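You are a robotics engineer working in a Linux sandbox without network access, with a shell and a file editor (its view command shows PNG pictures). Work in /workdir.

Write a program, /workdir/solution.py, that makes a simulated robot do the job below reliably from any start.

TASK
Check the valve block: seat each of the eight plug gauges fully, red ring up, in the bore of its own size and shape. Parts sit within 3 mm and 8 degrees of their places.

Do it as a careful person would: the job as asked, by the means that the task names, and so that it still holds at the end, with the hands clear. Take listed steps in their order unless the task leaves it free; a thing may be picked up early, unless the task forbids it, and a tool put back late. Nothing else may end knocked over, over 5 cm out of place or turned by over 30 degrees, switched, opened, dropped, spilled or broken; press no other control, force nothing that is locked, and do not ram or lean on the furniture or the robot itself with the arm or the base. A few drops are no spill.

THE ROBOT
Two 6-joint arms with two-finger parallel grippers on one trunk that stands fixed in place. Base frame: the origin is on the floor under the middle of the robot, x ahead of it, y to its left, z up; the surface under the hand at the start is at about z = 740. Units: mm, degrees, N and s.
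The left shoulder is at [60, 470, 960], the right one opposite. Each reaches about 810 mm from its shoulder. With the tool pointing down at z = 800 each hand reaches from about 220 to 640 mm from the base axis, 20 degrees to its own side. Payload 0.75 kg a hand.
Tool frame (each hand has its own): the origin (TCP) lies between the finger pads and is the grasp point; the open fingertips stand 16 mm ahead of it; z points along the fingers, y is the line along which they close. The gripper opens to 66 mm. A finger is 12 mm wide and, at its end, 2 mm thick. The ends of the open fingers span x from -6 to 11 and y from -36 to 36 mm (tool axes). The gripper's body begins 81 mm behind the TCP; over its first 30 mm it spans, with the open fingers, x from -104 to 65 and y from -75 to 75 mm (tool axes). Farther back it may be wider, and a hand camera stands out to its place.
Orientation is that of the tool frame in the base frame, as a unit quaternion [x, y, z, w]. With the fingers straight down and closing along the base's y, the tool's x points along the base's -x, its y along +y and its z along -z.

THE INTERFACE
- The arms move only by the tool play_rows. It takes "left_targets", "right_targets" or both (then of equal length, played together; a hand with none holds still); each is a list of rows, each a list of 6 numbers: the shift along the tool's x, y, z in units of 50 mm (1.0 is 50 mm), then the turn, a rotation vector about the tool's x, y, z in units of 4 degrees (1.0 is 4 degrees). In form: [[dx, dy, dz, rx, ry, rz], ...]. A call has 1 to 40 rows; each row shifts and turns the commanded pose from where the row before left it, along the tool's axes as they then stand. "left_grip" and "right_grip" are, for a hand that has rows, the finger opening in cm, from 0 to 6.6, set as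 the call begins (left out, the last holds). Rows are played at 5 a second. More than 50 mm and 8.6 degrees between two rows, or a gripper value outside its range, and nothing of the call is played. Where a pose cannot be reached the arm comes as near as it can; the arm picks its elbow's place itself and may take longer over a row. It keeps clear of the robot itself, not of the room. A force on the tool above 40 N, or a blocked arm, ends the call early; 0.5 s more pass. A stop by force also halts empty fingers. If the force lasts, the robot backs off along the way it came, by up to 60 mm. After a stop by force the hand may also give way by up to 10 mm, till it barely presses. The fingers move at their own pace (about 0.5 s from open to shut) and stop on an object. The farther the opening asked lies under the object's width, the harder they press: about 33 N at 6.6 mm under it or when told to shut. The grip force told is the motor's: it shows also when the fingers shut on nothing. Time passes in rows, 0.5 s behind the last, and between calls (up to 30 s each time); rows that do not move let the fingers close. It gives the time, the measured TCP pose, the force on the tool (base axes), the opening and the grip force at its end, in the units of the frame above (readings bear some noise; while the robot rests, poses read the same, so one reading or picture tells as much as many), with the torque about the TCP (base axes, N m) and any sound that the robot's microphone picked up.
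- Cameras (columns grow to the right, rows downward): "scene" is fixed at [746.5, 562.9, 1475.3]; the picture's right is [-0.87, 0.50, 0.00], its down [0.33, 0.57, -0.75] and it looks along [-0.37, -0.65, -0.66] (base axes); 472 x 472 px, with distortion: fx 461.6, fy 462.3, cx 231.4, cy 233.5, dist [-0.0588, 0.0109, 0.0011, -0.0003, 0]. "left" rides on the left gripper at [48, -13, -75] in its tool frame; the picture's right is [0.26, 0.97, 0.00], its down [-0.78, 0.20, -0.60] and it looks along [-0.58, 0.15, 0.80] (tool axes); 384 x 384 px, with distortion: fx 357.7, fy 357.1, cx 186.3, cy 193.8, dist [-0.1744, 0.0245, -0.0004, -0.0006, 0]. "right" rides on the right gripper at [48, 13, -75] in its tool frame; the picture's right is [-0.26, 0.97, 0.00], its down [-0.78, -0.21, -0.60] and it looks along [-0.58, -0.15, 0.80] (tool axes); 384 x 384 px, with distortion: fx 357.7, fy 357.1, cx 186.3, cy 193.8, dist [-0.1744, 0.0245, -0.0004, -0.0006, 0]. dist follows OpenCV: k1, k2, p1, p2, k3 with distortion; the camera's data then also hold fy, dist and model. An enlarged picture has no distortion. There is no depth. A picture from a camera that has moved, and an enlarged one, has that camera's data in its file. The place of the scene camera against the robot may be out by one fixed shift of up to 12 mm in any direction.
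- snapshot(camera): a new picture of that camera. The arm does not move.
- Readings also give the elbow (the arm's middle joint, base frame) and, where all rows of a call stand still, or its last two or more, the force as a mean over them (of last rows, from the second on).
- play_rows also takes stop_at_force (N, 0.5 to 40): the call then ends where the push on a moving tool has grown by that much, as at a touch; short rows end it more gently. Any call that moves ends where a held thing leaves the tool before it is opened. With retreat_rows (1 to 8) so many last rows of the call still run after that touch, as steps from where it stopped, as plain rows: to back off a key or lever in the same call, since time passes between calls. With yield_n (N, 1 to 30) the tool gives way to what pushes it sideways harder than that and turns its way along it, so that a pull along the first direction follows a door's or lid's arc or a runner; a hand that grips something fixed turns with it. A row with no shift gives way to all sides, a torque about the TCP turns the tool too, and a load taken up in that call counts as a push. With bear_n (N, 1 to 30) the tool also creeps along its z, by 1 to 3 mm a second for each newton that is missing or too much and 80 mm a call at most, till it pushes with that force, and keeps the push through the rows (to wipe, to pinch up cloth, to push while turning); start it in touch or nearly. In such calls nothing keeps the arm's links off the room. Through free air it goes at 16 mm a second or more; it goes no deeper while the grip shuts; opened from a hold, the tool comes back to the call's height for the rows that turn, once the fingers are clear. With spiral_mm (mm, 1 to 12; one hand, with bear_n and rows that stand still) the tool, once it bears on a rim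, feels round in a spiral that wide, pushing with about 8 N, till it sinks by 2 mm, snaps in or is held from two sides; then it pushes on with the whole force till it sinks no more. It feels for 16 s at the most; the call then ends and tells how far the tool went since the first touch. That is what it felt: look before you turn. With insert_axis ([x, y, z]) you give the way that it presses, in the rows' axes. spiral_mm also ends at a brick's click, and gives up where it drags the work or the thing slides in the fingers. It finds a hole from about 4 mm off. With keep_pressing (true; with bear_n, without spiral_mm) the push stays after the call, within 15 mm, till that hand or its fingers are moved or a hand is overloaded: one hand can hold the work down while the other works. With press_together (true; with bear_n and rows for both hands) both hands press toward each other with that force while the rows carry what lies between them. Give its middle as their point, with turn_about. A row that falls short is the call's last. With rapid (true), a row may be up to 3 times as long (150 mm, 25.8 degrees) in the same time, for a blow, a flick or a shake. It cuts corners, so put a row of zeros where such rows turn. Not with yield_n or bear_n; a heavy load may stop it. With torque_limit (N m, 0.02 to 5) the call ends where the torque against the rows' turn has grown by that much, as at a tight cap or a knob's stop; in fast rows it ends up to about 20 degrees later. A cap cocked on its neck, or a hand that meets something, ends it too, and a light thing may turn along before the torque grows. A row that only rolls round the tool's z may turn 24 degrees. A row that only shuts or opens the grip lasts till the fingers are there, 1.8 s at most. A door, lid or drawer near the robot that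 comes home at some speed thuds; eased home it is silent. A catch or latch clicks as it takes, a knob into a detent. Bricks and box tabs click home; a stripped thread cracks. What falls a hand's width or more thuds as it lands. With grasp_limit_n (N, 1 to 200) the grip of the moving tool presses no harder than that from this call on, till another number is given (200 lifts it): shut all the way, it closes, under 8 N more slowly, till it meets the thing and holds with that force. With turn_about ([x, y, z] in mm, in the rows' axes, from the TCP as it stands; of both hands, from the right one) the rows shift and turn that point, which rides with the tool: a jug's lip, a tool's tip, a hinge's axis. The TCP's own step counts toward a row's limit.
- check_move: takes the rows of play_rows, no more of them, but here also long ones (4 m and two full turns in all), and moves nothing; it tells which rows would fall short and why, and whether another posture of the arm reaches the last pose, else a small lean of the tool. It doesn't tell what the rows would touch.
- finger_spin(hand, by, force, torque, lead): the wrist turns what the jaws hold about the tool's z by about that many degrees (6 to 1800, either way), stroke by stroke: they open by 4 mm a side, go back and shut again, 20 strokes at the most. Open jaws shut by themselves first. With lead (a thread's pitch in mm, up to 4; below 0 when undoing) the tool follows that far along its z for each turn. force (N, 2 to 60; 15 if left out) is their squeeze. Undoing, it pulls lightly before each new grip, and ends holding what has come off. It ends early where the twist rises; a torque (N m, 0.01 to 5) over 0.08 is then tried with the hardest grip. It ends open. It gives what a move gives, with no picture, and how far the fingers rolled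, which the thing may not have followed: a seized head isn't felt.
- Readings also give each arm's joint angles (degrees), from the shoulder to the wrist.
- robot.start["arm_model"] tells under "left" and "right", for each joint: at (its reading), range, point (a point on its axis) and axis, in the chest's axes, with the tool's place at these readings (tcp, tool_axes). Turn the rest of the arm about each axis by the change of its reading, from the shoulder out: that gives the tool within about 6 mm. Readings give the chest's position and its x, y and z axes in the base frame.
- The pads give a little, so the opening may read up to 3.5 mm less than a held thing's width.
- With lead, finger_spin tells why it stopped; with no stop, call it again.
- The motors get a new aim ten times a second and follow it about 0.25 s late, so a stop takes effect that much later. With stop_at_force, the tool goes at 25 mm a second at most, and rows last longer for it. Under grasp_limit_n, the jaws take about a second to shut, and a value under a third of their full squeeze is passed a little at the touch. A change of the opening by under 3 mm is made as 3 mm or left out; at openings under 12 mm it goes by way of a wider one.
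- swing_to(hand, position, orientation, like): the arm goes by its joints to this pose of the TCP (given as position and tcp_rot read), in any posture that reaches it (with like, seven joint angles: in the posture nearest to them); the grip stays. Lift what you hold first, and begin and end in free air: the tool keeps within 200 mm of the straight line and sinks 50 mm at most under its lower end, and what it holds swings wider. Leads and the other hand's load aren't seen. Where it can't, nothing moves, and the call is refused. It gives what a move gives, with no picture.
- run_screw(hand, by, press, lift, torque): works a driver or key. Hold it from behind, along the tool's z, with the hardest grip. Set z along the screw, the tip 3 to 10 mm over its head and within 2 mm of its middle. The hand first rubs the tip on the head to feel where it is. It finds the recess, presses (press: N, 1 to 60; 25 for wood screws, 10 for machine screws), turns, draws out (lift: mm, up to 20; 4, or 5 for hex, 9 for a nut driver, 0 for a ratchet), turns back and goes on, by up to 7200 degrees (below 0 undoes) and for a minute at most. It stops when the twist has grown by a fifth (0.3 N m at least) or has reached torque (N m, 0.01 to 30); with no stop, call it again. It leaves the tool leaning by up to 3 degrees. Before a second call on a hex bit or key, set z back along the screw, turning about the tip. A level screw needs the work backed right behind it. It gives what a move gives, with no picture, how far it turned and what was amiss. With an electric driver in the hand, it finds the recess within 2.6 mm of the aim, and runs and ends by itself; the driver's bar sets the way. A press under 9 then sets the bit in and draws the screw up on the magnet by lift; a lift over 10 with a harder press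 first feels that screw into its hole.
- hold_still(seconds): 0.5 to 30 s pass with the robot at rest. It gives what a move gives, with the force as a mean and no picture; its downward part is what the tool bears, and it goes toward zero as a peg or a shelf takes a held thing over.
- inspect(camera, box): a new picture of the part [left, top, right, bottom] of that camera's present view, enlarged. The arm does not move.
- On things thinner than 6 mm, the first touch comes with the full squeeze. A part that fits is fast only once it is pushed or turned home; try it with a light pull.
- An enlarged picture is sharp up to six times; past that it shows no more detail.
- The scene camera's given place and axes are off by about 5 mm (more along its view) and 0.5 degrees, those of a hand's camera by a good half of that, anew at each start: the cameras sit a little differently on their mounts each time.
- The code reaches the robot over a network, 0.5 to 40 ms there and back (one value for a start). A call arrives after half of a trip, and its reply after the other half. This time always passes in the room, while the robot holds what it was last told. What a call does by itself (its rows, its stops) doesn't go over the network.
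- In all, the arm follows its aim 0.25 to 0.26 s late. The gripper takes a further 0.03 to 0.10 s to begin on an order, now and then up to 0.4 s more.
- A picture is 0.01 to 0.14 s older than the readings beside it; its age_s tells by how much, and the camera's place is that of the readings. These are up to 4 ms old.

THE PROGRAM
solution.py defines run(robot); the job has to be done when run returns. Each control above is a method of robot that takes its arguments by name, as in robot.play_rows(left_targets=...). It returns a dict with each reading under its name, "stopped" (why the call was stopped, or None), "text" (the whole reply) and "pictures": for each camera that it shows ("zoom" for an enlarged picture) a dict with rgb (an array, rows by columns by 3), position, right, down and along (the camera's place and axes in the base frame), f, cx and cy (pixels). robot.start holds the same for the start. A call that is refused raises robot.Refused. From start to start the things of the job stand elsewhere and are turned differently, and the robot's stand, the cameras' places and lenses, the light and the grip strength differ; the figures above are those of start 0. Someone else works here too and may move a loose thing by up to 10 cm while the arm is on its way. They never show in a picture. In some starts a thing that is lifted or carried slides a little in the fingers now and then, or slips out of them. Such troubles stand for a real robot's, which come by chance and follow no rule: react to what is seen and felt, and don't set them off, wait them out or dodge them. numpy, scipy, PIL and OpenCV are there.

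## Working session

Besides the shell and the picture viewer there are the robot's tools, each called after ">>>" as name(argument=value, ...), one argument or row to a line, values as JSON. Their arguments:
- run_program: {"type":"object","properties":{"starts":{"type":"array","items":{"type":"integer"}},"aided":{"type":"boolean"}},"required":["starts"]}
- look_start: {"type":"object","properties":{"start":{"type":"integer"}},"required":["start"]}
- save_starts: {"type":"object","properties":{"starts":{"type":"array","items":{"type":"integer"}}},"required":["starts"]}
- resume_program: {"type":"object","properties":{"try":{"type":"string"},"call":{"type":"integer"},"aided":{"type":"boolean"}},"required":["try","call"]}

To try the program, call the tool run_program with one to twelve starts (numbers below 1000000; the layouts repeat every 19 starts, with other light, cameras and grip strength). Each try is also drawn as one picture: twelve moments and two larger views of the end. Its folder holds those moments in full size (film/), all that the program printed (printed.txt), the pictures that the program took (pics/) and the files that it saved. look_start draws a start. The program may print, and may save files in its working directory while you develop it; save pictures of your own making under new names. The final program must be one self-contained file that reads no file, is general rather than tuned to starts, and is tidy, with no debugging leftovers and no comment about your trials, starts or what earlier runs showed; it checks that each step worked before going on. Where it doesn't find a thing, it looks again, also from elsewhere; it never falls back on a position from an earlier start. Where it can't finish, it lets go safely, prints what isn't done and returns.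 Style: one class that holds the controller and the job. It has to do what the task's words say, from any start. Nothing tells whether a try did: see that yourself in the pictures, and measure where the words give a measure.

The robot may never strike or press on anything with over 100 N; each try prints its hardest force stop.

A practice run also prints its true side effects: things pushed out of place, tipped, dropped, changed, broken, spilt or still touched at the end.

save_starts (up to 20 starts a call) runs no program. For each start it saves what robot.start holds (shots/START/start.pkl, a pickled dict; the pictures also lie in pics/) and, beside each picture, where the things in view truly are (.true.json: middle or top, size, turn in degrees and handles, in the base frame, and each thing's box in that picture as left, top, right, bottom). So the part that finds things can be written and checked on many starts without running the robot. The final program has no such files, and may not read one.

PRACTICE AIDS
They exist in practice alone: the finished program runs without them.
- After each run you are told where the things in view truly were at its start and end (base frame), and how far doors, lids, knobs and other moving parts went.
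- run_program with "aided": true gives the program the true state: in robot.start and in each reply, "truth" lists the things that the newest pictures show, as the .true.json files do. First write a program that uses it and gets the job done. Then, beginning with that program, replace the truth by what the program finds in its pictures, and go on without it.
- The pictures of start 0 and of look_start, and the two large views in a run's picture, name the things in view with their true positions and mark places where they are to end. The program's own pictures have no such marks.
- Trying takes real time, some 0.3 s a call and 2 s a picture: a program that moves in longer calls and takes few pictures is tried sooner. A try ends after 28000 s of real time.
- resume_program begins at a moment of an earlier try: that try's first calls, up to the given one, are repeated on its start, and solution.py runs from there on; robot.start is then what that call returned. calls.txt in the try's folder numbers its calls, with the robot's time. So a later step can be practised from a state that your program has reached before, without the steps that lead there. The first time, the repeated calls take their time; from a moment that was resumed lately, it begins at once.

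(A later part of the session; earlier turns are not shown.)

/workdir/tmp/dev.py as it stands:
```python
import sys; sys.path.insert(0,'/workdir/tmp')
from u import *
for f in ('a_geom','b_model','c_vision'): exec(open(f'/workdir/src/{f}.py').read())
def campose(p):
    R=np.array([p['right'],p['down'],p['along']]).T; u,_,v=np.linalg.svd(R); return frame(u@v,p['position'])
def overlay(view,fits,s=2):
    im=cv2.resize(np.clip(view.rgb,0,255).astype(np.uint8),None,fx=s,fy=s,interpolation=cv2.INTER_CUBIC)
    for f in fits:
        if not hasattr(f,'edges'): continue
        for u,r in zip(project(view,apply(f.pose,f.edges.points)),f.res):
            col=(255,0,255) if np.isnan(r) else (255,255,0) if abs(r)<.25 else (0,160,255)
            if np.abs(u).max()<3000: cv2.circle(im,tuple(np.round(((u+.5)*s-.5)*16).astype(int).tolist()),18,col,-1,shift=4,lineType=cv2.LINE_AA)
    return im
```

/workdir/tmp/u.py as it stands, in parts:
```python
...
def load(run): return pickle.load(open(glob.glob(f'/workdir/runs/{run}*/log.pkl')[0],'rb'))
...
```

```bash
cd /workdir; cat src/f_survey.py src/g_plan.py
```

```text
    def measure_grip(self, arm, views=None):
        """Find how the gauge sits in the fingers."""
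        pose, others = inv(arm.eye) @ arm.grip, self.bodies(arm, arm.held)
        views = views or [self.picture(arm, apply(pose, box(16, 16, 0, LENGTH)))]
        shape, turn = GAUGE[arm.held.kind], twist(arm.held.kind, 6)
        result = fit(views, shape, pose, others, [3, 3, 3, 3, 3, turn], (2.5, 1.5, 0.9, 0.6, 0.5))
        if result.share < 0.62:
            views = [self.picture(arm), *views]
            pivot = shift(TIP_X, 0, 9)
            for tilt in (0, -12, 12, -25, 25):
                start = match_colours(views[0], inv(arm.eye) @ pivot @ frame(ry(tilt)) @ inv(pivot) @ arm.grip, others, 15)
                start = fit(views, GAUGE[None], start, others, [8, 8, 8, 10, 10, 0.01], (4, 3, 2, 1.2)).pose
                result = max(result, fit(views, shape, start, others, [3, 3, 3, 3, 3, turn], (2, 1, 0.6, 0.5)), key=lambda r: r.share)
        if result.coloured < 0.35:
            raise RuntimeError("the gauge doesn't show between the fingers")
        arm.grip = arm.eye @ result.pose

    def filled(self):
        return [gauge.kind for gauge in self.gauges if gauge.seated]

    def place_block(self, pose, doubt):
        """Note a new pose of the block, and carry the seated gauges along."""
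        for gauge in self.gauges:
            if gauge.seated:
                gauge.pose = pose @ inv(self.block.pose) @ gauge.pose
        self.block = Record(pose=pose, doubt=doubt)

    def look_at_block(self, arm, bore=None):
        """Set the arm's errors by the block, and measure the grip in the same pictures; a bore gets a closer look."""
        wide, pose = self.picture(arm), inv(self.camera(arm)) @ self.block.pose
        seen = visible_edges(*solid_edges(BLOCK, pose), pose, self.bodies(arm), 2).seen
        views, flat = [wide], seen[:, :2] / seen[:, 2:]
        for corner in rectangle(-0.57, 0.57, -0.57, 0.57):
            if (np.abs(flat / corner - 0.5) < 0.5).all(1).sum() > 12:
                views.append(self.picture(arm, np.array([[*corner, 1], [0, 0, 1]]) * 100))
        if bore is not None:
            views.append(self.picture(arm, apply(pose @ bore, box(16, 16, 0, 15))))
        if arm.held:
            self.measure_grip(arm, views + [self.picture(arm, apply(inv(arm.eye) @ arm.grip, box(14, 14, 0, LENGTH)))])
        others = self.bodies(arm)
        reaches = (3, 2, 1.2, 0.7, 0.5, 0.4)
        result = fit(views, BLOCK, pose, others, [2, 2, 2, 0.6, 0.6, 0.6], reaches)
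        if bore is None and (result.share < 0.65 or not arm.located):
            start = match_block(wide, pose, 40, (-6, -3, 0, 3, 6), (-14, 0, 14), self.filled())
            starts = [fit([wide], BLOCK, start, others, [20, 20, 20, 4, 4, 4], (5, 4, 3, 2)).pose]
            starts += [match_block(wide, pose, 12, [0], [0], self.filled())] + [pose @ shift(*step, 0) for step in polygon(6, 4)]
            result = max(result, *(fit(views, BLOCK, start, others, [3, 3, 3, 1, 1, 1], reaches) for start in starts),
                         key=lambda result: result.share)
        if bore is not None and result.count < 40:
            return
        moved = np.linalg.norm((inv(pose) @ result.pose)[:2, 3])
        if result.share < 0.48 - 0.02 * len(self.filled()) or (arm.located and moved > 15):
            raise RuntimeError("the block isn't where it was")
        block = Record(pose=self.block.pose, doubt=self.block.doubt)
        self.learn(arm, block, result)
        self.place_block(block.pose, [0.2, 0.2, 0, 0, 0, 0.05])
        arm.located = True

    def view_block(self, arm, near, kind=None):
        """Go where the block shows well, most of all the bore of this kind, and look at it."""
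        parts = [(part.points[part.points[:, 2] == 0][::4], 3.0 if name == kind else 1.0)
                 for part, name in zip(BLOCK, ["outline", *BORES]) if name not in self.filled()]
        points = apply(self.block.pose, np.vstack([points for points, _ in parts]))
        weights = np.concatenate([np.full(len(points), weight) for points, weight in parts])
        self.travel(arm, self.viewpoint(arm, points, weights, near))
        self.look_at_block(arm)

    def overlook(self, arm):
        """Take the open hand to where the whole block shows, from a somewhat different side after each setback."""
        middle = self.block.pose[:3, 3]
        near = frame(pointing(heading(middle - arm.shoulder) + 25 * wrap(self.setbacks, 3), 5), middle)
        self.travel(arm, self.viewpoint(arm, apply(self.block.pose, box(60, 105, 0, 0)), np.ones(8), near), 66)

    def locate(self, arm):
        """Before an arm's first work, find its fingers before its camera, and the arm against the block."""
        if arm.located:
            return
        self.park(self.arms[arm.side < 0])
        self.overlook(arm)
        result = find_fingers(self.picture(arm), inv(arm.eye), arm.gap)
        if result.share > 0.3:
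            arm.eye = inv(result.pose)
        self.look_at_block(arm)

    def rate_kinds(self, gauge, view, pose, others, weight):
        """Add what a view says about a standing gauge's kind and turn; gives the fit for each likely kind."""
        ends, fits = likely_ends(view, pose, others), {}
        likely = {*sorted(ends, key=lambda kind: -ends[kind][0])[:3], gauge.kind} - {None}
        for kind in likely:
            period, turn = BORES[kind][0], ends[kind][1]
            start = pose @ frame(rz(wrap(turn, period) if period else 0))
            fits[kind] = fit([view], GAUGE[kind], start, others, [3, 3, 3, 1, 1, twist(kind, 10)], (1.5, 1, 0.6, 0.5))
        worst = min(result.share for result in fits.values())
        for index, kind in enumerate(BORES):
            gauge.votes[index] += weight * (ends[kind][0] + 2 * (fits[kind].share if kind in fits else worst))
            gauge.turns[kind] = heading((inv(pose) @ fits[kind].pose)[:3, 0]) if kind in fits else ends[kind][1]
        gauge.turns = {kind: heading(gauge.pose[:3, 0]) + turn for kind, turn in gauge.turns.items()}
        return fits

    def name_gauges(self):
        """Share out the kinds that are still wanted among the standing gauges, and turn each as its kind shows it."""
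        standing = [gauge for gauge in self.gauges if not gauge.seated and gauge.pose is not None and gauge.turns]
        taken = [gauge.kind for gauge in self.gauges if gauge.seated or gauge.pose is None]
        wanted = [index for index, kind in enumerate(BORES) if kind not in taken]
        votes = np.array([gauge.votes[wanted] for gauge in standing]).reshape(len(standing), len(wanted))
        names = dict(zip(*linear_sum_assignment(votes, maximize=True)))
        for index, gauge in enumerate(standing):
            kind = list(BORES)[wanted[names[index]]] if index in names else None
            if kind and kind != gauge.kind:
                gauge.pose = frame(rz(gauge.turns[kind]), gauge.pose[:3, 3])
            gauge.kind = kind

    def look_at_gauge(self, arm, gauge, reach, naming=False):
        """Find a loose gauge with the hand's camera, within reach of where the map has it."""
        pose, others = inv(self.camera(arm)) @ gauge.pose, self.bodies(arm, gauge)
        seen = apply(pose, box(9, 9, 30, 71))
        if not naming and (np.abs(seen[:, :2]) < 0.55 * seen[:, 2:]).all(1).sum() < 4:
            return
        view = self.picture(arm, apply(pose, box(12 + reach, 12 + reach, 0, LENGTH)))
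        turn = 1.5 if upright(gauge.pose) else 8
        start = match_colours(view, pose, others, reach)
        result = fit([view], GAUGE[None], start, others, [reach, reach, reach, turn, turn, 0.01], (3, 3, 2, 1, 0.6))
        if result.coloured < 0.45:
            raise RuntimeError("a gauge isn't where it was")
        if naming and upright(gauge.pose):
            kind, fits = gauge.kind, self.rate_kinds(gauge, view, result.pose, others, 4)
            self.name_gauges()
            if gauge.kind == kind and kind:
                gauge.pose, result = frame(rz(gauge.turns[kind]), gauge.pose[:3, 3]), fits[kind]
            else:
                return
        elif gauge.kind:
            result = fit([view], GAUGE[gauge.kind], result.pose, others, [3, 3, 3, turn, turn, twist(gauge.kind, 5)], (1.5, 1, 0.6, 0.5))
        self.learn(arm, gauge, result)

    def sits(self, arm, gauge):
        """Whether a camera shows the gauge fully down in its bore."""
        pose = inv(self.camera(arm)) @ gauge.pose
        view = self.picture(arm, apply(pose, box(18, 18, BORE_DEPTH, LENGTH + 10)))
        spread = [0.7, 0.7, 5, 0.3, 0.3, twist(gauge.kind, 2)]
        result = fit([view], GAUGE[gauge.kind], pose, self.bodies(arm, gauge), spread, (3, 2, 1.2, 0.7))
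        return result.coloured > 0.4 and (inv(pose) @ result.pose)[2, 3] < 3

    # ------------------------------------------------------------ surveying

    def check_seated(self):
        """Drop from the map each seated gauge that neither the scene camera nor a closer look finds in its bore."""
        doubtful = [gauge for gauge in self.gauges if gauge.seated and not self.sits(None, gauge)]
        if doubtful and not self.holder():
            arm = min(self.arms, key=lambda arm: np.linalg.norm(arm.shoulder - self.block.pose[:3, 3]))
            self.overlook(arm)
            self.look_at_block(arm)
            for gauge in doubtful:
                gauge.seated = self.sits(arm, gauge)
            self.gauges = [gauge for gauge in self.gauges if gauge.seated]
            self.park(arm)

    def block_guesses(self, arm, wide):
        """Enlarged pictures and poses from which to fit the block: where the map has it, then wherever it seems to show."""
        camera, filled = self.camera(arm), self.filled()
        if self.block:
            pose = inv(camera) @ self.block.pose
            yield self.picture(arm, apply(pose, box(58, 104, -26, 0))), pose
        start = match_block(wide, inv(camera) @ shift(*WORK_MIDDLE, BLOCK_TOP), 300, range(0, 360, 4), [0], filled)
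        view = self.picture(arm, apply(start, box(66, 112, -26, 0)))
        pose = match_block(view, start, 9, [*range(-4, 5, 2), *range(176, 185, 2)], [0], filled)
        for step in [(0, 0), *polygon(6, 5), *polygon(10, 11)]:
            yield view, pose @ shift(*step, 0)

    def find_block(self, arm, wide):
        """Search a whole picture for the block, and measure it in an enlarged one; tells whether it is there."""
        camera = self.camera(arm)
        for view, pose in self.block_guesses(arm, wide):
            hiding = [(body, pose @ bore_pose(kind) @ shift(0, 0, -BORE_DEPTH)) for kind in self.filled() for body in GAUGE[kind]]
            hiding += [(body, inv(arm.eye)) for body in finger_solids(arm.gap)] if arm else []
            result = fit([view], BLOCK, pose, hiding, [10, 10, 10, 1, 1, 3], (4, 3, 2, 1.2, 0.8))
            if result.share > 0.42 and result.count > 120:
                break
        else:
            return False
        found = camera @ result.pose
        if not self.block and not arm:
            self.scene = shift(0, 0, BLOCK_TOP - found[2, 3]) @ self.scene
        found = frame(rz(heading(found[:3, 0])), [*found[:2, 3], BLOCK_TOP])
        change = log(inv(self.block.pose) @ found) if self.block else np.full(6, np.inf)
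        if np.linalg.norm(change[:3]) > 7 or abs(change[5]) > 3:
            self.place_block(found, [5, 5, 0, 0, 0, 2] if self.block else [0.2, 0.2, 0, 0, 0, 0.05])
        return True

    def find_gauges(self, arm, wide):
        """Take a closer look at each patch of green that no known gauge accounts for."""
        camera, tried = self.camera(arm), []
        while len(self.gauges) < len(BORES) and len(tried) < 12:
            places = [place for place in green_patches(wide, camera, stray_colours(wide, camera, self.bodies(arm), 3))
                      if all(np.linalg.norm(place - other) > 15 for other in tried)]
            if not places:
                break
            view, others = self.picture(arm, apply(inv(camera), places[0] + box(40, 40, -25, 45))), self.bodies(arm)
            score, pose = guess_gauge(view, camera, stray_colours(view, camera, others, 1), (0, 25, 45, 70, 90))
            if score < 0.5 or not self.add_gauge(arm, pose):
                tried.append(places[0])
        if not arm:
            self.clutter = green_patches(wide, camera, stray_colours(wide, camera, self.bodies(arm), 9))

    def footing(self, eye, handle):
        """The foot of an upright gauge whose handle shows at this point: in a bore, on the block or on the table."""
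        def foot(height):
            return np.r_[(eye + (handle - eye) * (height + 50 - eye[2]) / (handle - eye)[2])[:2], height]

        def on_block(point):
            return (np.abs(apply(inv(self.block.pose), point)[:2]) < [46, 92]).all()

        feet = [foot(BLOCK_TOP - BORE_DEPTH)]
        if all(np.linalg.norm(self.seat_pose(kind)[:3, 3] - feet[0]) > 5 for kind in BORES):
            feet = [foot(height) for height in (TABLE, BLOCK_TOP) if on_block(foot(height)) == (height == BLOCK_TOP)]
        return min(feet or [foot(BLOCK_TOP - 9)], key=lambda point: abs(point[2] + 50 - handle[2]))

    def add_gauge(self, arm, pose):
        """Measure what looks like a gauge at about this pose, and enter it in the map if it is one."""
        camera, others = self.camera(arm), self.bodies(arm)
        view = self.picture(arm, apply(inv(camera) @ pose, box(25, 25, -8, LENGTH + 8)))
        turn = 2 if upright(pose) else 15
        result = fit([view], GAUGE[None], inv(camera) @ pose, others, [20, 20, 20, turn, turn, 0.01], (5, 4, 3, 2, 1, 0.7))
        if result.coloured < 0.45:
            return False
        pose = camera @ result.pose
        gauge = Record(kind=None, pose=pose, doubt=[10, 10, 10, 8, 8, 0], seated=False, misses=0, votes=np.zeros(len(BORES)),
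                       turns={})
        if upright(pose):
            foot = self.footing(camera[:3, 3], apply(pose, 50 * UP))
            gauge.pose, gauge.doubt = frame(rz(heading(pose[:3, 0])), foot), [5, 5, 0 if foot[2] == TABLE else 8, 0, 0, 20]
            self.rate_kinds(gauge, view, result.pose, others, 1)
        self.gauges.append(gauge)
        return True

    def survey(self):
        """Map the block and the loose gauges with the scene camera, and with the hands' cameras where that misses any."""
        for arm in self.arms:
            self.park(arm)
        self.gauges = [gauge for gauge in self.gauges if gauge.seated or gauge.pose is None]
        wide = self.picture(None)
        found = self.find_block(None, wide)
        self.table = map_table(wide, self.scene, self.block.pose[:3, 3] if self.block else WORK_MIDDLE)
        self.spots = bare_spots(self.table, [WORK_MIDDLE[0] - 130, 0]) or self.spots
        if found:
            self.check_seated()
            self.find_gauges(None, wide)
        for arm, azimuth in ((arm, azimuth * arm.side) for arm in self.arms for azimuth in (60, 35, 10)):
            if (found and len(self.gauges) == len(BORES)) or self.holder():
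                break
            self.park(self.arms[arm.side < 0])
            self.travel(arm, frame(pointing(azimuth, 0), arm.shoulder + rz(azimuth) @ [330, 0, 100]), 66)
            wide = self.picture(arm)
            found = found or self.find_block(arm, wide)
            if found:
                self.find_gauges(arm, wide)
        if not found:
            raise RuntimeError("the block doesn't show")
        self.name_gauges()

    def check_scene(self):
        """Make sure that no gauge shows anywhere else than the map has it."""
        wide = self.picture(None)
        for place in green_patches(wide, self.scene, stray_colours(wide, self.scene, self.bodies(None), 11)):
            if all(np.linalg.norm(place - other) > 20 for other in self.clutter):
                raise RuntimeError("something on the table has moved")

    # ------------------------------------------------------------ planning

    def seat_pose(self, kind):
        return self.block.pose @ bore_pose(kind) @ shift(0, 0, -BORE_DEPTH)

    def posts(self, without):
        """The block and the other gauges as posts to keep clear of; a loose gauge gets a wider berth."""
        posts = [(*apply(self.block.pose, [0, y, RADIUS - 56]), 56) for y in (-52, 0, 52)]
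        for gauge in self.gauges:
            if gauge is not without and gauge.pose is not None:
                for height in (70,) if upright(gauge.pose) else (12, 41, 70):
                    posts.append((*(apply(gauge.pose, height * UP) + 12 * UP), RADIUS + (0 if gauge.seated else 5)))
        return posts

    def pick_costs(self, arm, hands, pose, posts, gap=OPEN_GAP):
        """For each grasp, the cost of putting the hand so to a gauge at this pose; one like a grasp that has failed costs more."""
        tools = pose @ hands
        cost = effort(arm, tools, gap, posts, self.table) + excess(np.degrees(np.arccos(np.clip(-tools[..., 2, 2], -1, 1))), 20, 20)
        for failed in arm.failed:
            cost += 6 * np.exp(-np.square((tools - failed)[..., :3, :] / [0.7, 0.7, 0.7, 25]).sum((-2, -1)))
        return cost

    def seat_costs(self, arm, gauge, hands, posts):
        """For each grasp, the cost of seating the gauge with it, and the gauge's turn in its bore."""
        seat, lean = self.seat_pose(gauge.kind), leaning(hands)
        cost = effort(arm, seat @ hands, RELEASE_GAP, posts, self.table, apply(seat, BORE_DEPTH * UP))
        cost += excess(lean, 20, 6) + excess(-lean, 3, 6) + np.where(np.abs(lean) > 40, np.inf, 0)
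        return best_turn(cost, BORES[gauge.kind][0])

    def stand_costs(self, arm, gauge, hands):
        """For each grasp, the cost of standing the gauge on a bare spot and seating it from there, and its pose there."""
        posts = self.posts(gauge)
        best, poses = np.full(hands.shape[:2], np.inf), np.zeros(hands.shape)
        seating = [self.seat_costs(other, gauge, STANDING_GRASPS, posts)[0] if gauge.kind else 0 for other in self.arms]
        for spot, tightness in self.spots:
            if room(spot[None, None], posts[3:])[0] < 30:
                continue
            picks = [self.pick_costs(other, STANDING_GRASPS, shift(*spot), posts) for other in self.arms]
            again = [min((np.roll(pick, -step, 1) + seat).min() for pick, seat in zip(picks, seating)) for step in range(72)]
            cost, turns = best_turn(effort(arm, shift(*spot) @ hands, OPEN_GAP, posts, self.table), 0, np.minimum(again, 40) + tightness)
            better = cost < best
            best[better], poses[better] = cost[better], shift(*spot) @ turns[better]
        return best + DETOUR, poses

    def lay_pose(self, arm):
        """Where to lay the held gauge level on a bare spot, turned so that it can be stood up from there."""
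        posts, hands, best = self.posts(arm.held), spun([inv(arm.grip)]), (np.inf, None)
        standing = [self.stand_costs(other, arm.held, LYING_GRASPS)[0] for other in self.arms]
        for spot, tightness in self.spots:
            for azimuth in range(0, 360, 45):
                pose = frame(rz(azimuth) @ ry(90), spot + RADIUS * UP) @ shift(0, 0, -LENGTH / 2)
                cost = effort(arm, pose @ hands, OPEN_GAP, posts, self.table)[0] + 3 * tightness
                cost += excess(-room(apply(pose, box(0, 0, 0, LENGTH))[None], posts)[0], -30, 5)
                if cost.min() < best[0]:
                    again = min((self.pick_costs(other, LYING_GRASPS, pose, posts) + stand).min()
                                for other, stand in zip(self.arms, standing))
                    best = min(best, (cost.min() + min(again, 2 * RELAY), pose @ TURNS[cost.argmin()]), key=lambda pair: pair[0])
        return best[1]

    def plan(self, gauge):
        """The cost of each grasp of a loose gauge with each arm, the grasps, and how urgent its bore is.

        A bore is urgent if it will be much harder to get at once the others are filled.
        """
        hands, posts = STANDING_GRASPS if upright(gauge.pose) else LYING_GRASPS, self.posts(gauge)
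        picks = np.array([self.pick_costs(arm, hands, gauge.pose, posts) for arm in self.arms])
        cost, urgency = picks + (np.inf if upright(gauge.pose) else RELAY), 0
        if gauge.kind:
            crowded = [(*apply(self.seat_pose(kind), LENGTH * UP), RADIUS) for kind in BORES if kind != gauge.kind]
            now, later = (np.array([self.seat_costs(arm, gauge, hands, around)[0] for arm in self.arms]) for around in (posts, crowded))
            cost = picks + now
            urgency = min((picks + later).min(), later.min() + DETOUR, 99) - min(cost.min(), now.min() + DETOUR, 99)
        if cost.min() > DETOUR + 2:
            cost = np.minimum(cost, picks + [self.stand_costs(arm, gauge, hands)[0] for arm in self.arms])
        return cost, hands, urgency

    def choose(self):
        """The next step with its arm, gauge and grasp; a lying gauge that can't be taken where it is gets dragged clear."""
        choices = []
        for gauge in (gauge for gauge in self.gauges if not gauge.seated):
            (cost, hands, urgency), step, gap = self.plan(gauge), self.pick, OPEN_GAP
            tries = sum(np.linalg.norm(tool[:3, 3] - apply(gauge.pose, 52 * UP)) < 35 for arm in self.arms for tool in arm.failed)
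            if not upright(gauge.pose) and (tries % 2 or cost.min() > RELAY + 8):
                drags = np.array([self.pick_costs(arm, CRADLES, gauge.pose, self.posts(gauge)[3:], DRAG_GAP) for arm in self.arms])
                if np.isfinite(drags.min()):
                    cost, hands, step, gap = drags + 2 * RELAY, CRADLES, self.drag, DRAG_GAP
            if np.isfinite(cost.min()) and tries < 8:
                side, lean, turn = np.unravel_index(cost.argmin(), cost.shape)
                arm, hand = self.arms[side], hands[lean, turn]
                alone, hemmed = (effort(arm, (gauge.pose @ hand)[None], gap, posts, self.table)[0] for posts in ([], self.posts(gauge)[3:]))
                choices.append((0.05 * cost.min() + hemmed - alone - urgency + tries, step, arm, gauge, hand))
        return min(choices, key=lambda choice: choice[0])[1:] if choices else None
```

```bash
cd /workdir; cat src/h_job.py; cat tmp/tail.py; cat tmp/p2.py
```

```text
    # ------------------------------------------------------------ handling

    def approach(self, arm, gauge, hand, gap):
        """Bring the tool close above this pose in a gauge's frame; tells whether the plan still holds after a closer look."""
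        self.park(self.arms[arm.side < 0])
        self.locate(arm)
        kind, planned = gauge.kind, gauge.pose
        arm.failed.append(planned @ hand)
        points = apply(planned, box(22, 22, 20, LENGTH))
        self.travel(arm, self.viewpoint(arm, points, np.ones(8), planned @ hand, gauge), OPEN_GAP)
        self.look_at_gauge(arm, gauge, 18, naming=True)
        change = log(inv(planned) @ gauge.pose)
        if gauge.kind != kind or np.linalg.norm(change[:3]) > 15 or np.linalg.norm(change[3:]) > 12:
            arm.failed.pop()
            return False
        self.travel(arm, gauge.pose @ hand)
        self.check_scene()
        self.glide(arm, shift(0, 0, 42) @ gauge.pose @ hand)
        self.look_at_gauge(arm, gauge, 8)
        if gap != OPEN_GAP:
            self.set_gap(arm, gap)
        return True

    def drag(self, arm, gauge, hand):
        """Press the fingertips on a lying gauge's handle and draw it to where the table is most open."""
        if not self.approach(arm, gauge, hand, DRAG_GAP):
            return
        ways = level(polygon(16, 1), 0)
        swept = apply(gauge.pose, np.outer([5, 41, 77], UP))[:, None, None] + ways * np.array([20, 35, 50, 65])[:, None, None]
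        merit = np.minimum(space_at(self.table, swept), 30).sum((0, 1)) + 20 * ways @ rz(140 * self.setbacks)[0]
        merit -= 20 * np.clip(15 - room(swept.reshape(-1, len(ways), 3).swapaxes(0, 1), self.posts(gauge)[3:]), 0, 30)
        tool = gauge.pose @ hand
        self.stroke(arm, shift(0, 0, 9) @ tool)
        self.push(arm, (self.tool(arm) - tool)[2, 3])
        self.glide(arm, shift(*45 * ways[merit.argmax()]) @ tool, 4, free=False)
        self.survey()

    def pick(self, arm, gauge, hand):
        """Take a gauge with the tool at this pose in the gauge's frame, and lift it."""
        if not self.approach(arm, gauge, hand, OPEN_GAP):
            return
        self.glide(arm, gauge.pose @ hand, 8)
        self.look_at_gauge(arm, gauge, 5)
        for strokes in range(4):
            miss = np.linalg.norm((self.tool(arm) - gauge.pose @ hand)[:3, 3] * [1, 1, 0.6])
            if miss < 1.8 + 0.5 * strokes:
                break
            if strokes == 3 or (strokes and miss > 6):
                arm.trim = np.zeros(6)
                raise RuntimeError("the hand doesn't get to the gauge")
            self.stroke(arm, gauge.pose @ hand)
        self.set_gap(arm, 0)
        if not 19 < arm.gap < 25:
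            self.set_gap(arm, OPEN_GAP)
            raise RuntimeError("the fingers didn't close on the handle")
        arm.failed.pop()
        if upright(gauge.pose) and not gauge.doubt[2]:
            self.spots.append((gauge.pose[:3, 3], 1.0))
        arm.held, arm.grip, gauge.pose, gauge.misses = gauge, inv(self.tool(arm)) @ gauge.pose, None, 0
        self.rise(arm)

    def let_go(self, arm, gap):
        gauge, arm.held = arm.held, None
        gauge.pose = self.tool(arm) @ arm.grip
        self.set_gap(arm, gap)
        return gauge

    def deliver(self, arm):
        """Seat the held gauge if this grip is fit for that, else put it on the table for a better one."""
        gauge = arm.held
        self.park(self.arms[arm.side < 0])
        self.rise(arm)
        if gauge.misses > 3:
            return self.put_down(arm)
        self.measure_grip(arm)
        hands, cost = spun([inv(arm.grip)]), np.inf
        if gauge.kind and gauge.misses < 2:
            cost, turn = (values[0, 0] for values in self.seat_costs(arm, gauge, hands, self.posts(gauge)))
        if cost > DETOUR:
            detour, pose = (values[0, 0] for values in self.stand_costs(arm, gauge, hands))
            if detour < cost and (detour < RELAY + 10 or abs(leaning(inv(arm.grip))) < 75):
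                return self.stand(arm, pose)
        return self.seat(arm, turn) if np.isfinite(cost) else self.put_down(arm)

    def put_down(self, arm):
        """Lower the held gauge to a bare spot and let go: level if it is held across the fingers, else as it hangs."""
        pose = self.lay_pose(arm) if abs(leaning(inv(arm.grip))) > 45 else None
        if pose is None:
            tools = np.array([shift(*spot) @ TURNS @ inv(arm.grip) for spot, _ in self.spots]).reshape(-1, 4, 4)
            tool = tools[effort(arm, tools, OPEN_GAP, self.posts(arm.held), self.table).argmin()]
        else:
            tool = pose @ inv(arm.grip)
        self.travel(arm, tool)
        self.glide(arm, shift(0, 0, 8) @ tool)
        self.stroke(arm, shift(0, 0, 4) @ tool)
        self.push(arm, (self.tool(arm) - tool)[2, 3] + 3)
        self.let_go(arm, OPEN_GAP)
        self.survey()

    def stand(self, arm, pose):
        """Feel for the table with the gauge's tip, then set the gauge down squarely at that height."""
        def hand(height):
            return shift(0, 0, height) @ pose @ inv(arm.grip)

        def tip():
            return log(inv(pose) @ self.tool(arm) @ arm.grip)

        self.travel(arm, hand(0))
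        self.check_scene()
        self.glide(arm, hand(25))
        self.measure_grip(arm)
        self.stroke(arm, hand(7))
        for depth in (-4, -9, -14):
            self.glide(arm, hand(depth), 3, free=False)
            if tip()[2] > depth + 2.5:
                break
        else:
            raise RuntimeError("the gauge's tip finds no table")
        self.measure_grip(arm)
        table = tip()[2]
        if table > 7:
            raise RuntimeError("something is in the way of the gauge")
        for _ in range(4):
            self.stroke(arm, hand(table + 2.5))
            self.measure_grip(arm)
            self.push(arm, tip()[2] - table + 1)
            self.measure_grip(arm)
            if np.linalg.norm(tip()[3:5]) < 1.5 and tip()[2] < table + 1.2:
                break
        gauge = self.let_go(arm, OPEN_GAP + 4)
        gauge.pose, gauge.doubt = frame(rz(heading(gauge.pose[:3, 0])), [*gauge.pose[:2, 3], TABLE]), [5, 5, 0, 0, 0, 20]
        self.look_at_gauge(arm, gauge, 5)
        self.rise(arm)
        if not gauge.kind:
            self.survey()

    def seat(self, arm, turn):
        """Put the held gauge into its bore, lifting and aiming again while its tip meets the top, and let go once it is in."""
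        gauge = arm.held
        bore = bore_pose(gauge.kind) @ turn

        def hand(height, x=0, y=0):
            return self.block.pose @ bore @ shift(x, y, height) @ inv(arm.grip)

        def tip():
            return log(inv(self.block.pose @ bore) @ self.tool(arm) @ arm.grip)

        self.view_block(arm, hand(0), gauge.kind)
        self.travel(arm, hand(0))
        self.measure_grip(arm)
        self.glide(arm, hand(24))
        self.stroke(arm, hand(7))
        for x, y in [(0, 0)] * 2 + list(polygon(4, 0.8)):
            self.look_at_block(arm, bore)
            for strokes in range(4):
                self.stroke(arm, hand(2.5, x, y))
                if np.hypot(*(tip()[:2] - [x, y])) < 0.7 and tip()[2] < 4.5:
                    break
            self.push(arm, tip()[2] + 5)
            self.measure_grip(arm)
            if tip()[2] < -2.5:
                self.glide(arm, hand(-BORE_DEPTH - 1, x, y), 3, free=False)
                self.measure_grip(arm)
                if tip()[2] < 4 - BORE_DEPTH:
                    break
            self.glide(arm, shift(0, 0, 7 - tip()[2]) @ self.tool(arm), 5, free=False)
        else:
            gauge.misses += 1
            self.rise(arm)
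            return
        self.let_go(arm, RELEASE_GAP)
        gauge.pose = self.seat_pose(gauge.kind) @ turn
        gauge.seated = self.sits(arm, gauge)
        self.rise(arm)
        if not gauge.seated:
            raise RuntimeError("the gauge isn't down in its bore")

    # ------------------------------------------------------------ the whole job

    def holder(self):
        return next((arm for arm in self.arms if arm.held), None)

    def begin(self):
        self.survey()
        for arm in self.arms:
            self.locate(arm)
        return True

    def recover(self):
        """After a setback, feel whether a held gauge is still in the fingers, and map the table anew."""
        arm = self.holder()
        if arm:
            arm.held.misses += 1
            self.set_gap(arm, 0)
        self.survey()

    def advance(self):
        """Do the next step; gives True once even a new survey shows nothing more that can be done."""
        if self.holder():
            return self.deliver(self.holder())
        choice = self.choose()
        if not choice:
            self.survey()
            choice = self.choose()
        return choice[0](*choice[1:]) if choice else True

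    def finish(self):
        """Put down what is still held and take the hands away."""
        if self.holder():
            self.put_down(self.holder())
        for arm in self.arms:
            self.park(arm)
        return True

    def repeat(self, step, limit):
        """Go on with a step until it tells that it is through, with a recovery after each setback."""
        failures = 0
        for _ in range(limit):
            try:
                if self.recover() if failures else step():
                    return
                failures = 0
            except (RuntimeError, self.robot.Refused) as setback:
                print("Looking again:", setback)
                self.setbacks, failures = self.setbacks + 1, failures + 1
                if failures > 4:
                    return

    def run(self):
        self.repeat(self.begin, 6)
        self.repeat(self.advance, 100)
        self.repeat(self.finish, 5)
        missing = [kind for kind in BORES if kind not in self.filled()]
        print("Not seated: " + ", ".join(missing) if missing else "All eight gauges are seated.")


def run(robot):
    GaugeJob(robot).run()


# ===== DEV =====
import pickle, sys, time, traceback
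np.set_printoptions(precision=1,suppress=True,linewidth=220)
LOG=[]; STR=[]; J=[None]; OFF={'square':45,'triangle':-30,'hexagon':30,'half round':90}; NP=[0,0]; OUT=[]
def say(*a): OUT.append(' '.join(str(x) for x in a))
_fit=fit
def fit(views,shape,pose,others,spread,reaches):
    r=_fit(views,shape,pose,others,spread,reaches); who=sys._getframe(1).f_code.co_name
    name='block' if shape is BLOCK else next((str(k) for k in GAUGE if GAUGE[k] is shape),'fingers')
    if reaches[-1]<1.3 and name!='fingers':
        e=visible_edges(*solid_edges(shape,r.pose),r.pose,others+[(b,r.pose) for b in shape],1.25)
        res=np.full(len(e.points),np.nan)
        if len(e.points):
            for v in sorted(views,key=lambda v:v.f):
                o,w=find_edges(v,e,.5); res[w]=o[w]
        for v in views:
            if not hasattr(v,'jpg'): v.jpg=dict(jpg=cv2.imencode('.jpg',v.rgb.astype(np.uint8),[1,93])[1].tobytes(),f=v.f,cx=v.centre[0],cy=v.centre[1])
        LOG.append((who,name,[v.jpg for v in views],pose,r.pose,e.points.astype(np.float32),res.astype(np.float32),r.share,r.coloured,[(a.name,a.gap,a.eye,a.grip if a.held else None,a.q,a.errors) for a in J[0].arms]))
    if reaches[-1]<1.3: say('    #%d'%(len(LOG)-1),who,name,'n%d s%.2f c%.2f'%(r.count,r.share,r.coloured),log(inv(pose)@r.pose))
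    return r
class Spy:
    def __init__(s,robot): s.r=robot; s.start=robot.start; s.Refused=robot.Refused; s.truth={}; s.see(robot.start)
    def see(s,reply):
        for t in reply.get('truth',[]) or []:
            if 'plug' in t['name'] or 'valve' in t['name']: s.truth[t['name'].replace(' plug gauge','')]=t
        return reply
    def inspect(s,**k): NP[0]+=1; return s.see(s.r.inspect(**k))
    def __getattr__(s,n):
        def f(**k): NP[1]+=1; return getattr(s.r,n)(**k)
        return f
def wrapm(name,before=None,after=None):
    m=getattr(GaugeJob,name)
    def w(s,*a,**k):
        if before: before(s,*a,**k)
        try: r=m(s,*a,**k)
        except RuntimeError as e:
            if not hasattr(e,'told'): e.told=1; say('!!',name,e)
            raise
        if after: after(s,r,*a,**k)
        return r
    setattr(GaugeJob,name,w)
def gl(s):
    T=s.robot.truth; d=np.array(T['valve block']['centre'][:2])-s.block.pose[:2,3] if T and s.block else 0
    for g in s.gauges:
        if g.seated or g.pose is None: continue
        c=apply(g.pose,[0,0,41]); x=''
        if T:
            k,t=min(((k,t) for k,t in T.items() if k in BORES),key=lambda kt:np.linalg.norm(np.array(kt[1]['centre'])-c-[*d,0]))
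            x='truth %s %s yaw %.0f tilt %s'%('ok' if k==g.kind else 'WRONG '+k,c+[*d,0]-t['centre'],wrap(heading(g.pose[:3,0])-t['yaw']-OFF.get(k,0),BORES[k][0] or 1e-9),t['tilt'])
        v=np.sort(g.votes); say('  G',g.kind,c,'tilt %.0f'%between(g.pose[:3,2],UP),'margin %.2f'%(v[-1]-v[-2]),x)
TARGET=[None]
def pl(s,r,arm,path,gap=None,free=True,trust=None):
    if trust is None and not free: trust=0
    x=''
    if arm.held and TARGET[0]:
        t=log(inv(TARGET[0]())@s.tool(arm)@arm.grip)
        if t[2]<30 and np.hypot(*t[:2])<20: x='tip %s'%t
    e=log(inv(true_pose(arm,path[-1],arm.errors))@s.tool(arm)); big=np.linalg.norm(e[:3])>5 or np.linalg.norm(e[3:])>2
    if x or big or gap==0: say('    play',NP[0]+NP[1],len(path),{None:'free',0:'push',.85:'stroke'}[trust],x,'OFF %s q %s'%(e,arm.q) if big else '','gap %s'%arm.gap if gap==0 else '')
    if x or trust==.85: STR.append((NP[0]+NP[1],arm.name,trust,np.array(path),arm.q,arm.aim,arm.errors,t if x else None,s.reading[arm.name+'_force']))
def tt(s): return 't=%.0f c=%d'%(s.reading['t'],NP[0]+NP[1])
wrapm('play',after=pl)
wrapm('push',after=lambda s,r,arm,d:pl(s,r,arm,[arm.q],trust=0))
wrapm('stroke',after=lambda s,r,arm,pose:pl(s,r,arm,[joints_for(arm,pose,arm.q[3])],trust=.85))
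wrapm('survey',lambda s:say('SURVEY',tt(s)),lambda s,r:(say('  block',s.block.pose[:3,3],'%.1f'%heading(s.block.pose[:3,0]),'spots',len(s.spots),'clutter',s.clutter),gl(s)))
wrapm('pick',lambda s,arm,g,hand:(TARGET.__setitem__(0,None),say('PICK',g.kind,arm.name,'lean',"%.0f"%leaning(hand),'az %.0f'%wrap(heading((g.pose@hand)[:3,1])-90-heading(g.pose[:3,3]-arm.shoulder)),g.pose[:3,3],tt(s))))
wrapm('seat',lambda s,arm,turn:(TARGET.__setitem__(0,lambda k=arm.held.kind:s.block.pose@bore_pose(k)@turn),say('SEAT',arm.held.kind,tt(s))),lambda s,r,arm,turn:say('  ->','HELD STILL' if arm.held else 'released'))
wrapm('stand',lambda s,arm,pose:(TARGET.__setitem__(0,lambda:pose),say('STAND',arm.held.kind,pose[:3,3],tt(s))))
wrapm('put_down',lambda s,arm:say('LAY',arm.held.kind,tt(s)))
wrapm('drag',lambda s,arm,g,hand:say('DRAG',arm.name,'%.0f'%leaning(hand),tt(s)))
for n in('look_at_block','look_at_gauge','check_scene','deliver','measure_grip'): wrapm(n)
def run(robot):
    j=J[0]=GaugeJob(Spy(robot)); t0=time.process_time()
    try: j.run()
    except Exception: say(traceback.format_exc()); print(traceback.format_exc()[-700:])
    finally:
        say('END',tt(j),'pictures',NP[0],'cpu %.0f'%(time.process_time()-t0)); print(OUT[-1]); open('trace.txt','w').write('\n'.join(OUT)+'\n'); pickle.dump(LOG,open('log.pkl','wb')); pickle.dump(STR,open('str.pkl','wb'))
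from dev import *
import time
from multiprocessing import Pool
exec(''.join(open(f'../src/{f}.py').read() for f in('d_arm','d_plan','e_ctl','f_survey','g_plan','h_job')))
off={'square':45,'triangle':-30,'hexagon':30,'half round':90}
def world(s,rng=None):
    st=pickle.load(open(f'../shots/{s}/start.pkl','rb'))
    t=json.load(open(f'../shots/{s}/pics/000_scene.true.json')); t=t if isinstance(t,list) else t['things']
    j=GaugeJob(Record(start=st)); p=st['pictures']['scene']; K=np.array([[p['f'],0,p['cx']],[0,p.get('fy',p['f']),p['cy']],[0,0,1]]); K2=K.copy(); K2[1,1]=K[0,0]
    wide=prepare(dict(p,rgb=cv2.undistort(np.array(p['rgb']),K,np.array(p['dist']),None,K2)))
    for x in t:
        if x['name']=='valve block': j.block=Record(pose=shift(*x['centre'][:2],766))
        if 'plug' in x['name']:
            k=x['name'][:-11]; j.gauges.append(Record(kind=k,seated=False,pose=frame(rz(x['yaw']+off.get(k,0)),[*x['centre'][:2],740])))
    j.table=map_table(wide,j.scene,j.block.pose[:3,3]); j.spots=bare_spots(j.table,[WORK_MIDDLE[0]-130,0])
    if rng:
        for a in j.arms: a.errors=rng.normal(size=9)*[1,1,1,1.5,1.5,2,6,6,3]
    return j
def play(j):
    out=[];worst=0
    for n in range(16):
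        c=j.choose()
        if c is None: break
        step,arm,g,hand=c
        if step==j.drag: out.append('DRAG'); worst=98; break
        pc=j.pick_costs(arm,hand[None,None],g.pose,j.posts(g))[0,0]; H=spun([hand])
        if upright(g.pose): j.spots.append((g.pose[:3,3],1.))
        g.pose=None; sc,turn=(v[0,0] for v in j.seat_costs(arm,g,H,j.posts(g))); worst=max(worst,pc)
        tag='%s%s%.0f:%.0f'%(g.kind[:3],arm.name[0].upper(),leaning(hand),pc)
        if sc>DETOUR:
            tc,pose=(v[0,0] for v in j.stand_costs(arm,g,H))
            if tc<sc and (tc<RELAY+10 or abs(leaning(hand))<75): g.pose=pose; out.append(tag+'>T%.0f@%.0f,%.0f'%(tc,*pose[:2,3])); continue
        if not np.isfinite(sc):
            arm.held,arm.grip=g,inv(hand); g.pose=j.lay_pose(arm); arm.held=None; out.append(tag+'>LAY')
            if g.pose is None: out.append('NONE'); g.kind=None; j.gauges.remove(g)
            continue
        g.pose=j.seat_pose(g.kind)@turn; g.seated=True; out.append(tag+'+%.0f'%sc); worst=max(worst,sc)
    return out,worst
def one(a):
    s,seed=a; j=world(s,np.random.default_rng(seed*100+s) if seed else None); t0=time.process_time(); out,worst=play(j)
    return '%d %d/%d w%.0f %s %.0fs'%(s,sum(g.seated for g in j.gauges),len(j.gauges),worst,' '.join(o for o in out if '>' in o or int(o.split('+')[-1])>4 or int(o.split(':')[1].split('+')[0])>4),time.process_time()-t0)
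if __name__=='__main__':
    for r in Pool(8).imap(one,[(s,int(sys.argv[1])) for s in (map(int,sys.argv[2:]) if sys.argv[2:] else range(19))]): print(r,flush=True)
```

```bash
cd /workdir; ls; ls runs 2>/dev/null | tail -5; cat tmp/sum.py; cat tmp/show.py | head -30; python3 -c "
import json
t=json.load(open('shots/0/pics/000_scene.true.json')); t=t if isinstance(t,list) else t['things']
for x in t: print({k:v for k,v in x.items() if k in('name','centre','size','yaw','top')})"
```

```text
pics
runs
shots
solution.py
src
start0
tmp
035_start10
035_start19
035_start26
035_start31
035_start6
import sys,glob,re
for f in sorted(glob.glob(f'/workdir/runs/{sys.argv[1]}*/trace.txt')):
    out=[];L=open(f).read().split('\n'); i=0
    for i,l in enumerate(L):
        if l.startswith('PICK'): w=re.match(r'PICK (.*) (left|right) lean (\S+)',l); out.append('| %s%s%s'%(w[1][:3],w[2][0].upper(),w[3]))
        elif l.startswith('SEAT') or l.startswith('STAND'):
            k=i+1
            while k<len(L) and L[k].startswith(' '): k+=1
            B=L[i:k]; out.append('%s%d/%d%s'%('s' if l[1]=='E' else 'T',sum('stroke' in b for b in B),sum('look_at_block' in b and 'look_at_block' not in a for a,b in zip(B,B[1:]))-1 if l[1]=='E' else 0,'X' if any('HELD STILL' in b for b in B) else ''))
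        elif l.startswith('!!') or l.startswith('END') or ('WRONG' in l and 'G None' not in l) or l.startswith('Trace'): out.append('[SLIP]' if 'left the tool' in l else '['+l[:110]+']')
        elif l.startswith('LAY') or l.startswith('DRAG'): out.append(l[:4])
        elif l.startswith('SURVEY'): out.append('SV')
    out=[o for i,o in enumerate(out) if o not in out[max(0,i-2):i] or o[0]!='[']
    print(f.split('/')[-2],' '.join(out)[:1200])
from dev import *
def lg(run): return pickle.load(open(glob.glob(f'/workdir/runs/{run}*/log.pkl')[0],'rb'))
def vw(j): return prepare(dict(rgb=cv2.imdecode(np.frombuffer(j['jpg'],np.uint8),1),f=j['f'],cx=j['cx'],cy=j['cy']))
def ov(e,k=0,s=2):
    v=vw(e[2][k]); v.rgb=255*(v.rgb/255)**.8; im=overlay(v,[Record(pose=e[4],edges=Record(points=e[5]),res=e[6])],s)
    return cv2.putText(im,'%s %s %.2f'%(e[0],e[1],e[7]),(5,25),0,.9,(255,255,0),2)
if __name__=='__main__':
    ims=[]
    for a in sys.argv[1:]:
        if '_' in a: L=lg(a); continue
        i,k=(a+':0').split(':')[:2]; ims.append(ov(L[int(i)],int(k)))
    save('z.png',mont(ims,3 if len(ims)>4 else 2,500 if len(ims)>4 else 640))
{'name': 'square plug gauge', 'centre': [481.0, 199.0, 781.0], 'size': [23.0, 23.0, 82.0], 'yaw': 107.0}
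{'name': 'small round plug gauge', 'centre': [662.0, -86.0, 781.0], 'size': [23.0, 23.0, 82.0], 'yaw': -6.0}
{'name': 'triangle plug gauge', 'centre': [362.0, -108.0, 781.0], 'size': [23.0, 23.0, 82.0], 'yaw': -114.0}
{'name': 'large round plug gauge', 'centre': [350.0, 11.0, 781.0], 'size': [23.0, 23.0, 82.0], 'yaw': 89.0}
{'name': 'medium round plug gauge', 'centre': [346.0, -159.0, 781.0], 'size': [23.0, 23.0, 82.0], 'yaw': 128.0}
{'name': 'flat plug gauge', 'centre': [398.0, -161.0, 781.0], 'size': [23.0, 23.0, 82.0], 'yaw': 172.0}
{'name': 'hexagon plug gauge', 'centre': [396.0, -34.0, 781.0], 'size': [23.0, 23.0, 82.0], 'yaw': -2.0}
{'name': 'half round plug gauge', 'centre': [713.0, -187.0, 781.0], 'size': [23.0, 23.0, 82.0], 'yaw': -45.0}
{'name': 'gauge holder', 'centre': [508.0, 93.0, 748.0], 'size': [50.0, 224.0, 16.0], 'yaw': -90.0}
{'name': 'valve block', 'centre': [498.0, -62.0, 753.0], 'size': [184.0, 92.0, 26.0], 'yaw': -90.0}
{'name': 'gauge holder', 'centre': [508.0, -217.0, 748.0], 'size': [50.0, 224.0, 16.0], 'yaw': -90.0}
{'name': 'brown mailer right inner wall', 'centre': [440.0, 320.0, 741.0]}
{'name': 'brown mailer right wall top', 'centre': [440.0, 347.0, 741.0]}
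{'name': 'brown mailer right front ear', 'centre': [364.0, 380.0, 741.0]}
{'name': 'brown mailer right outer wall', 'centre': [440.0, 375.0, 741.0]}
{'name': 'gauge block case', 'centre': [603.0, 278.0, 752.0], 'size': [135.0, 52.0, 24.0], 'yaw': -4.0}
```

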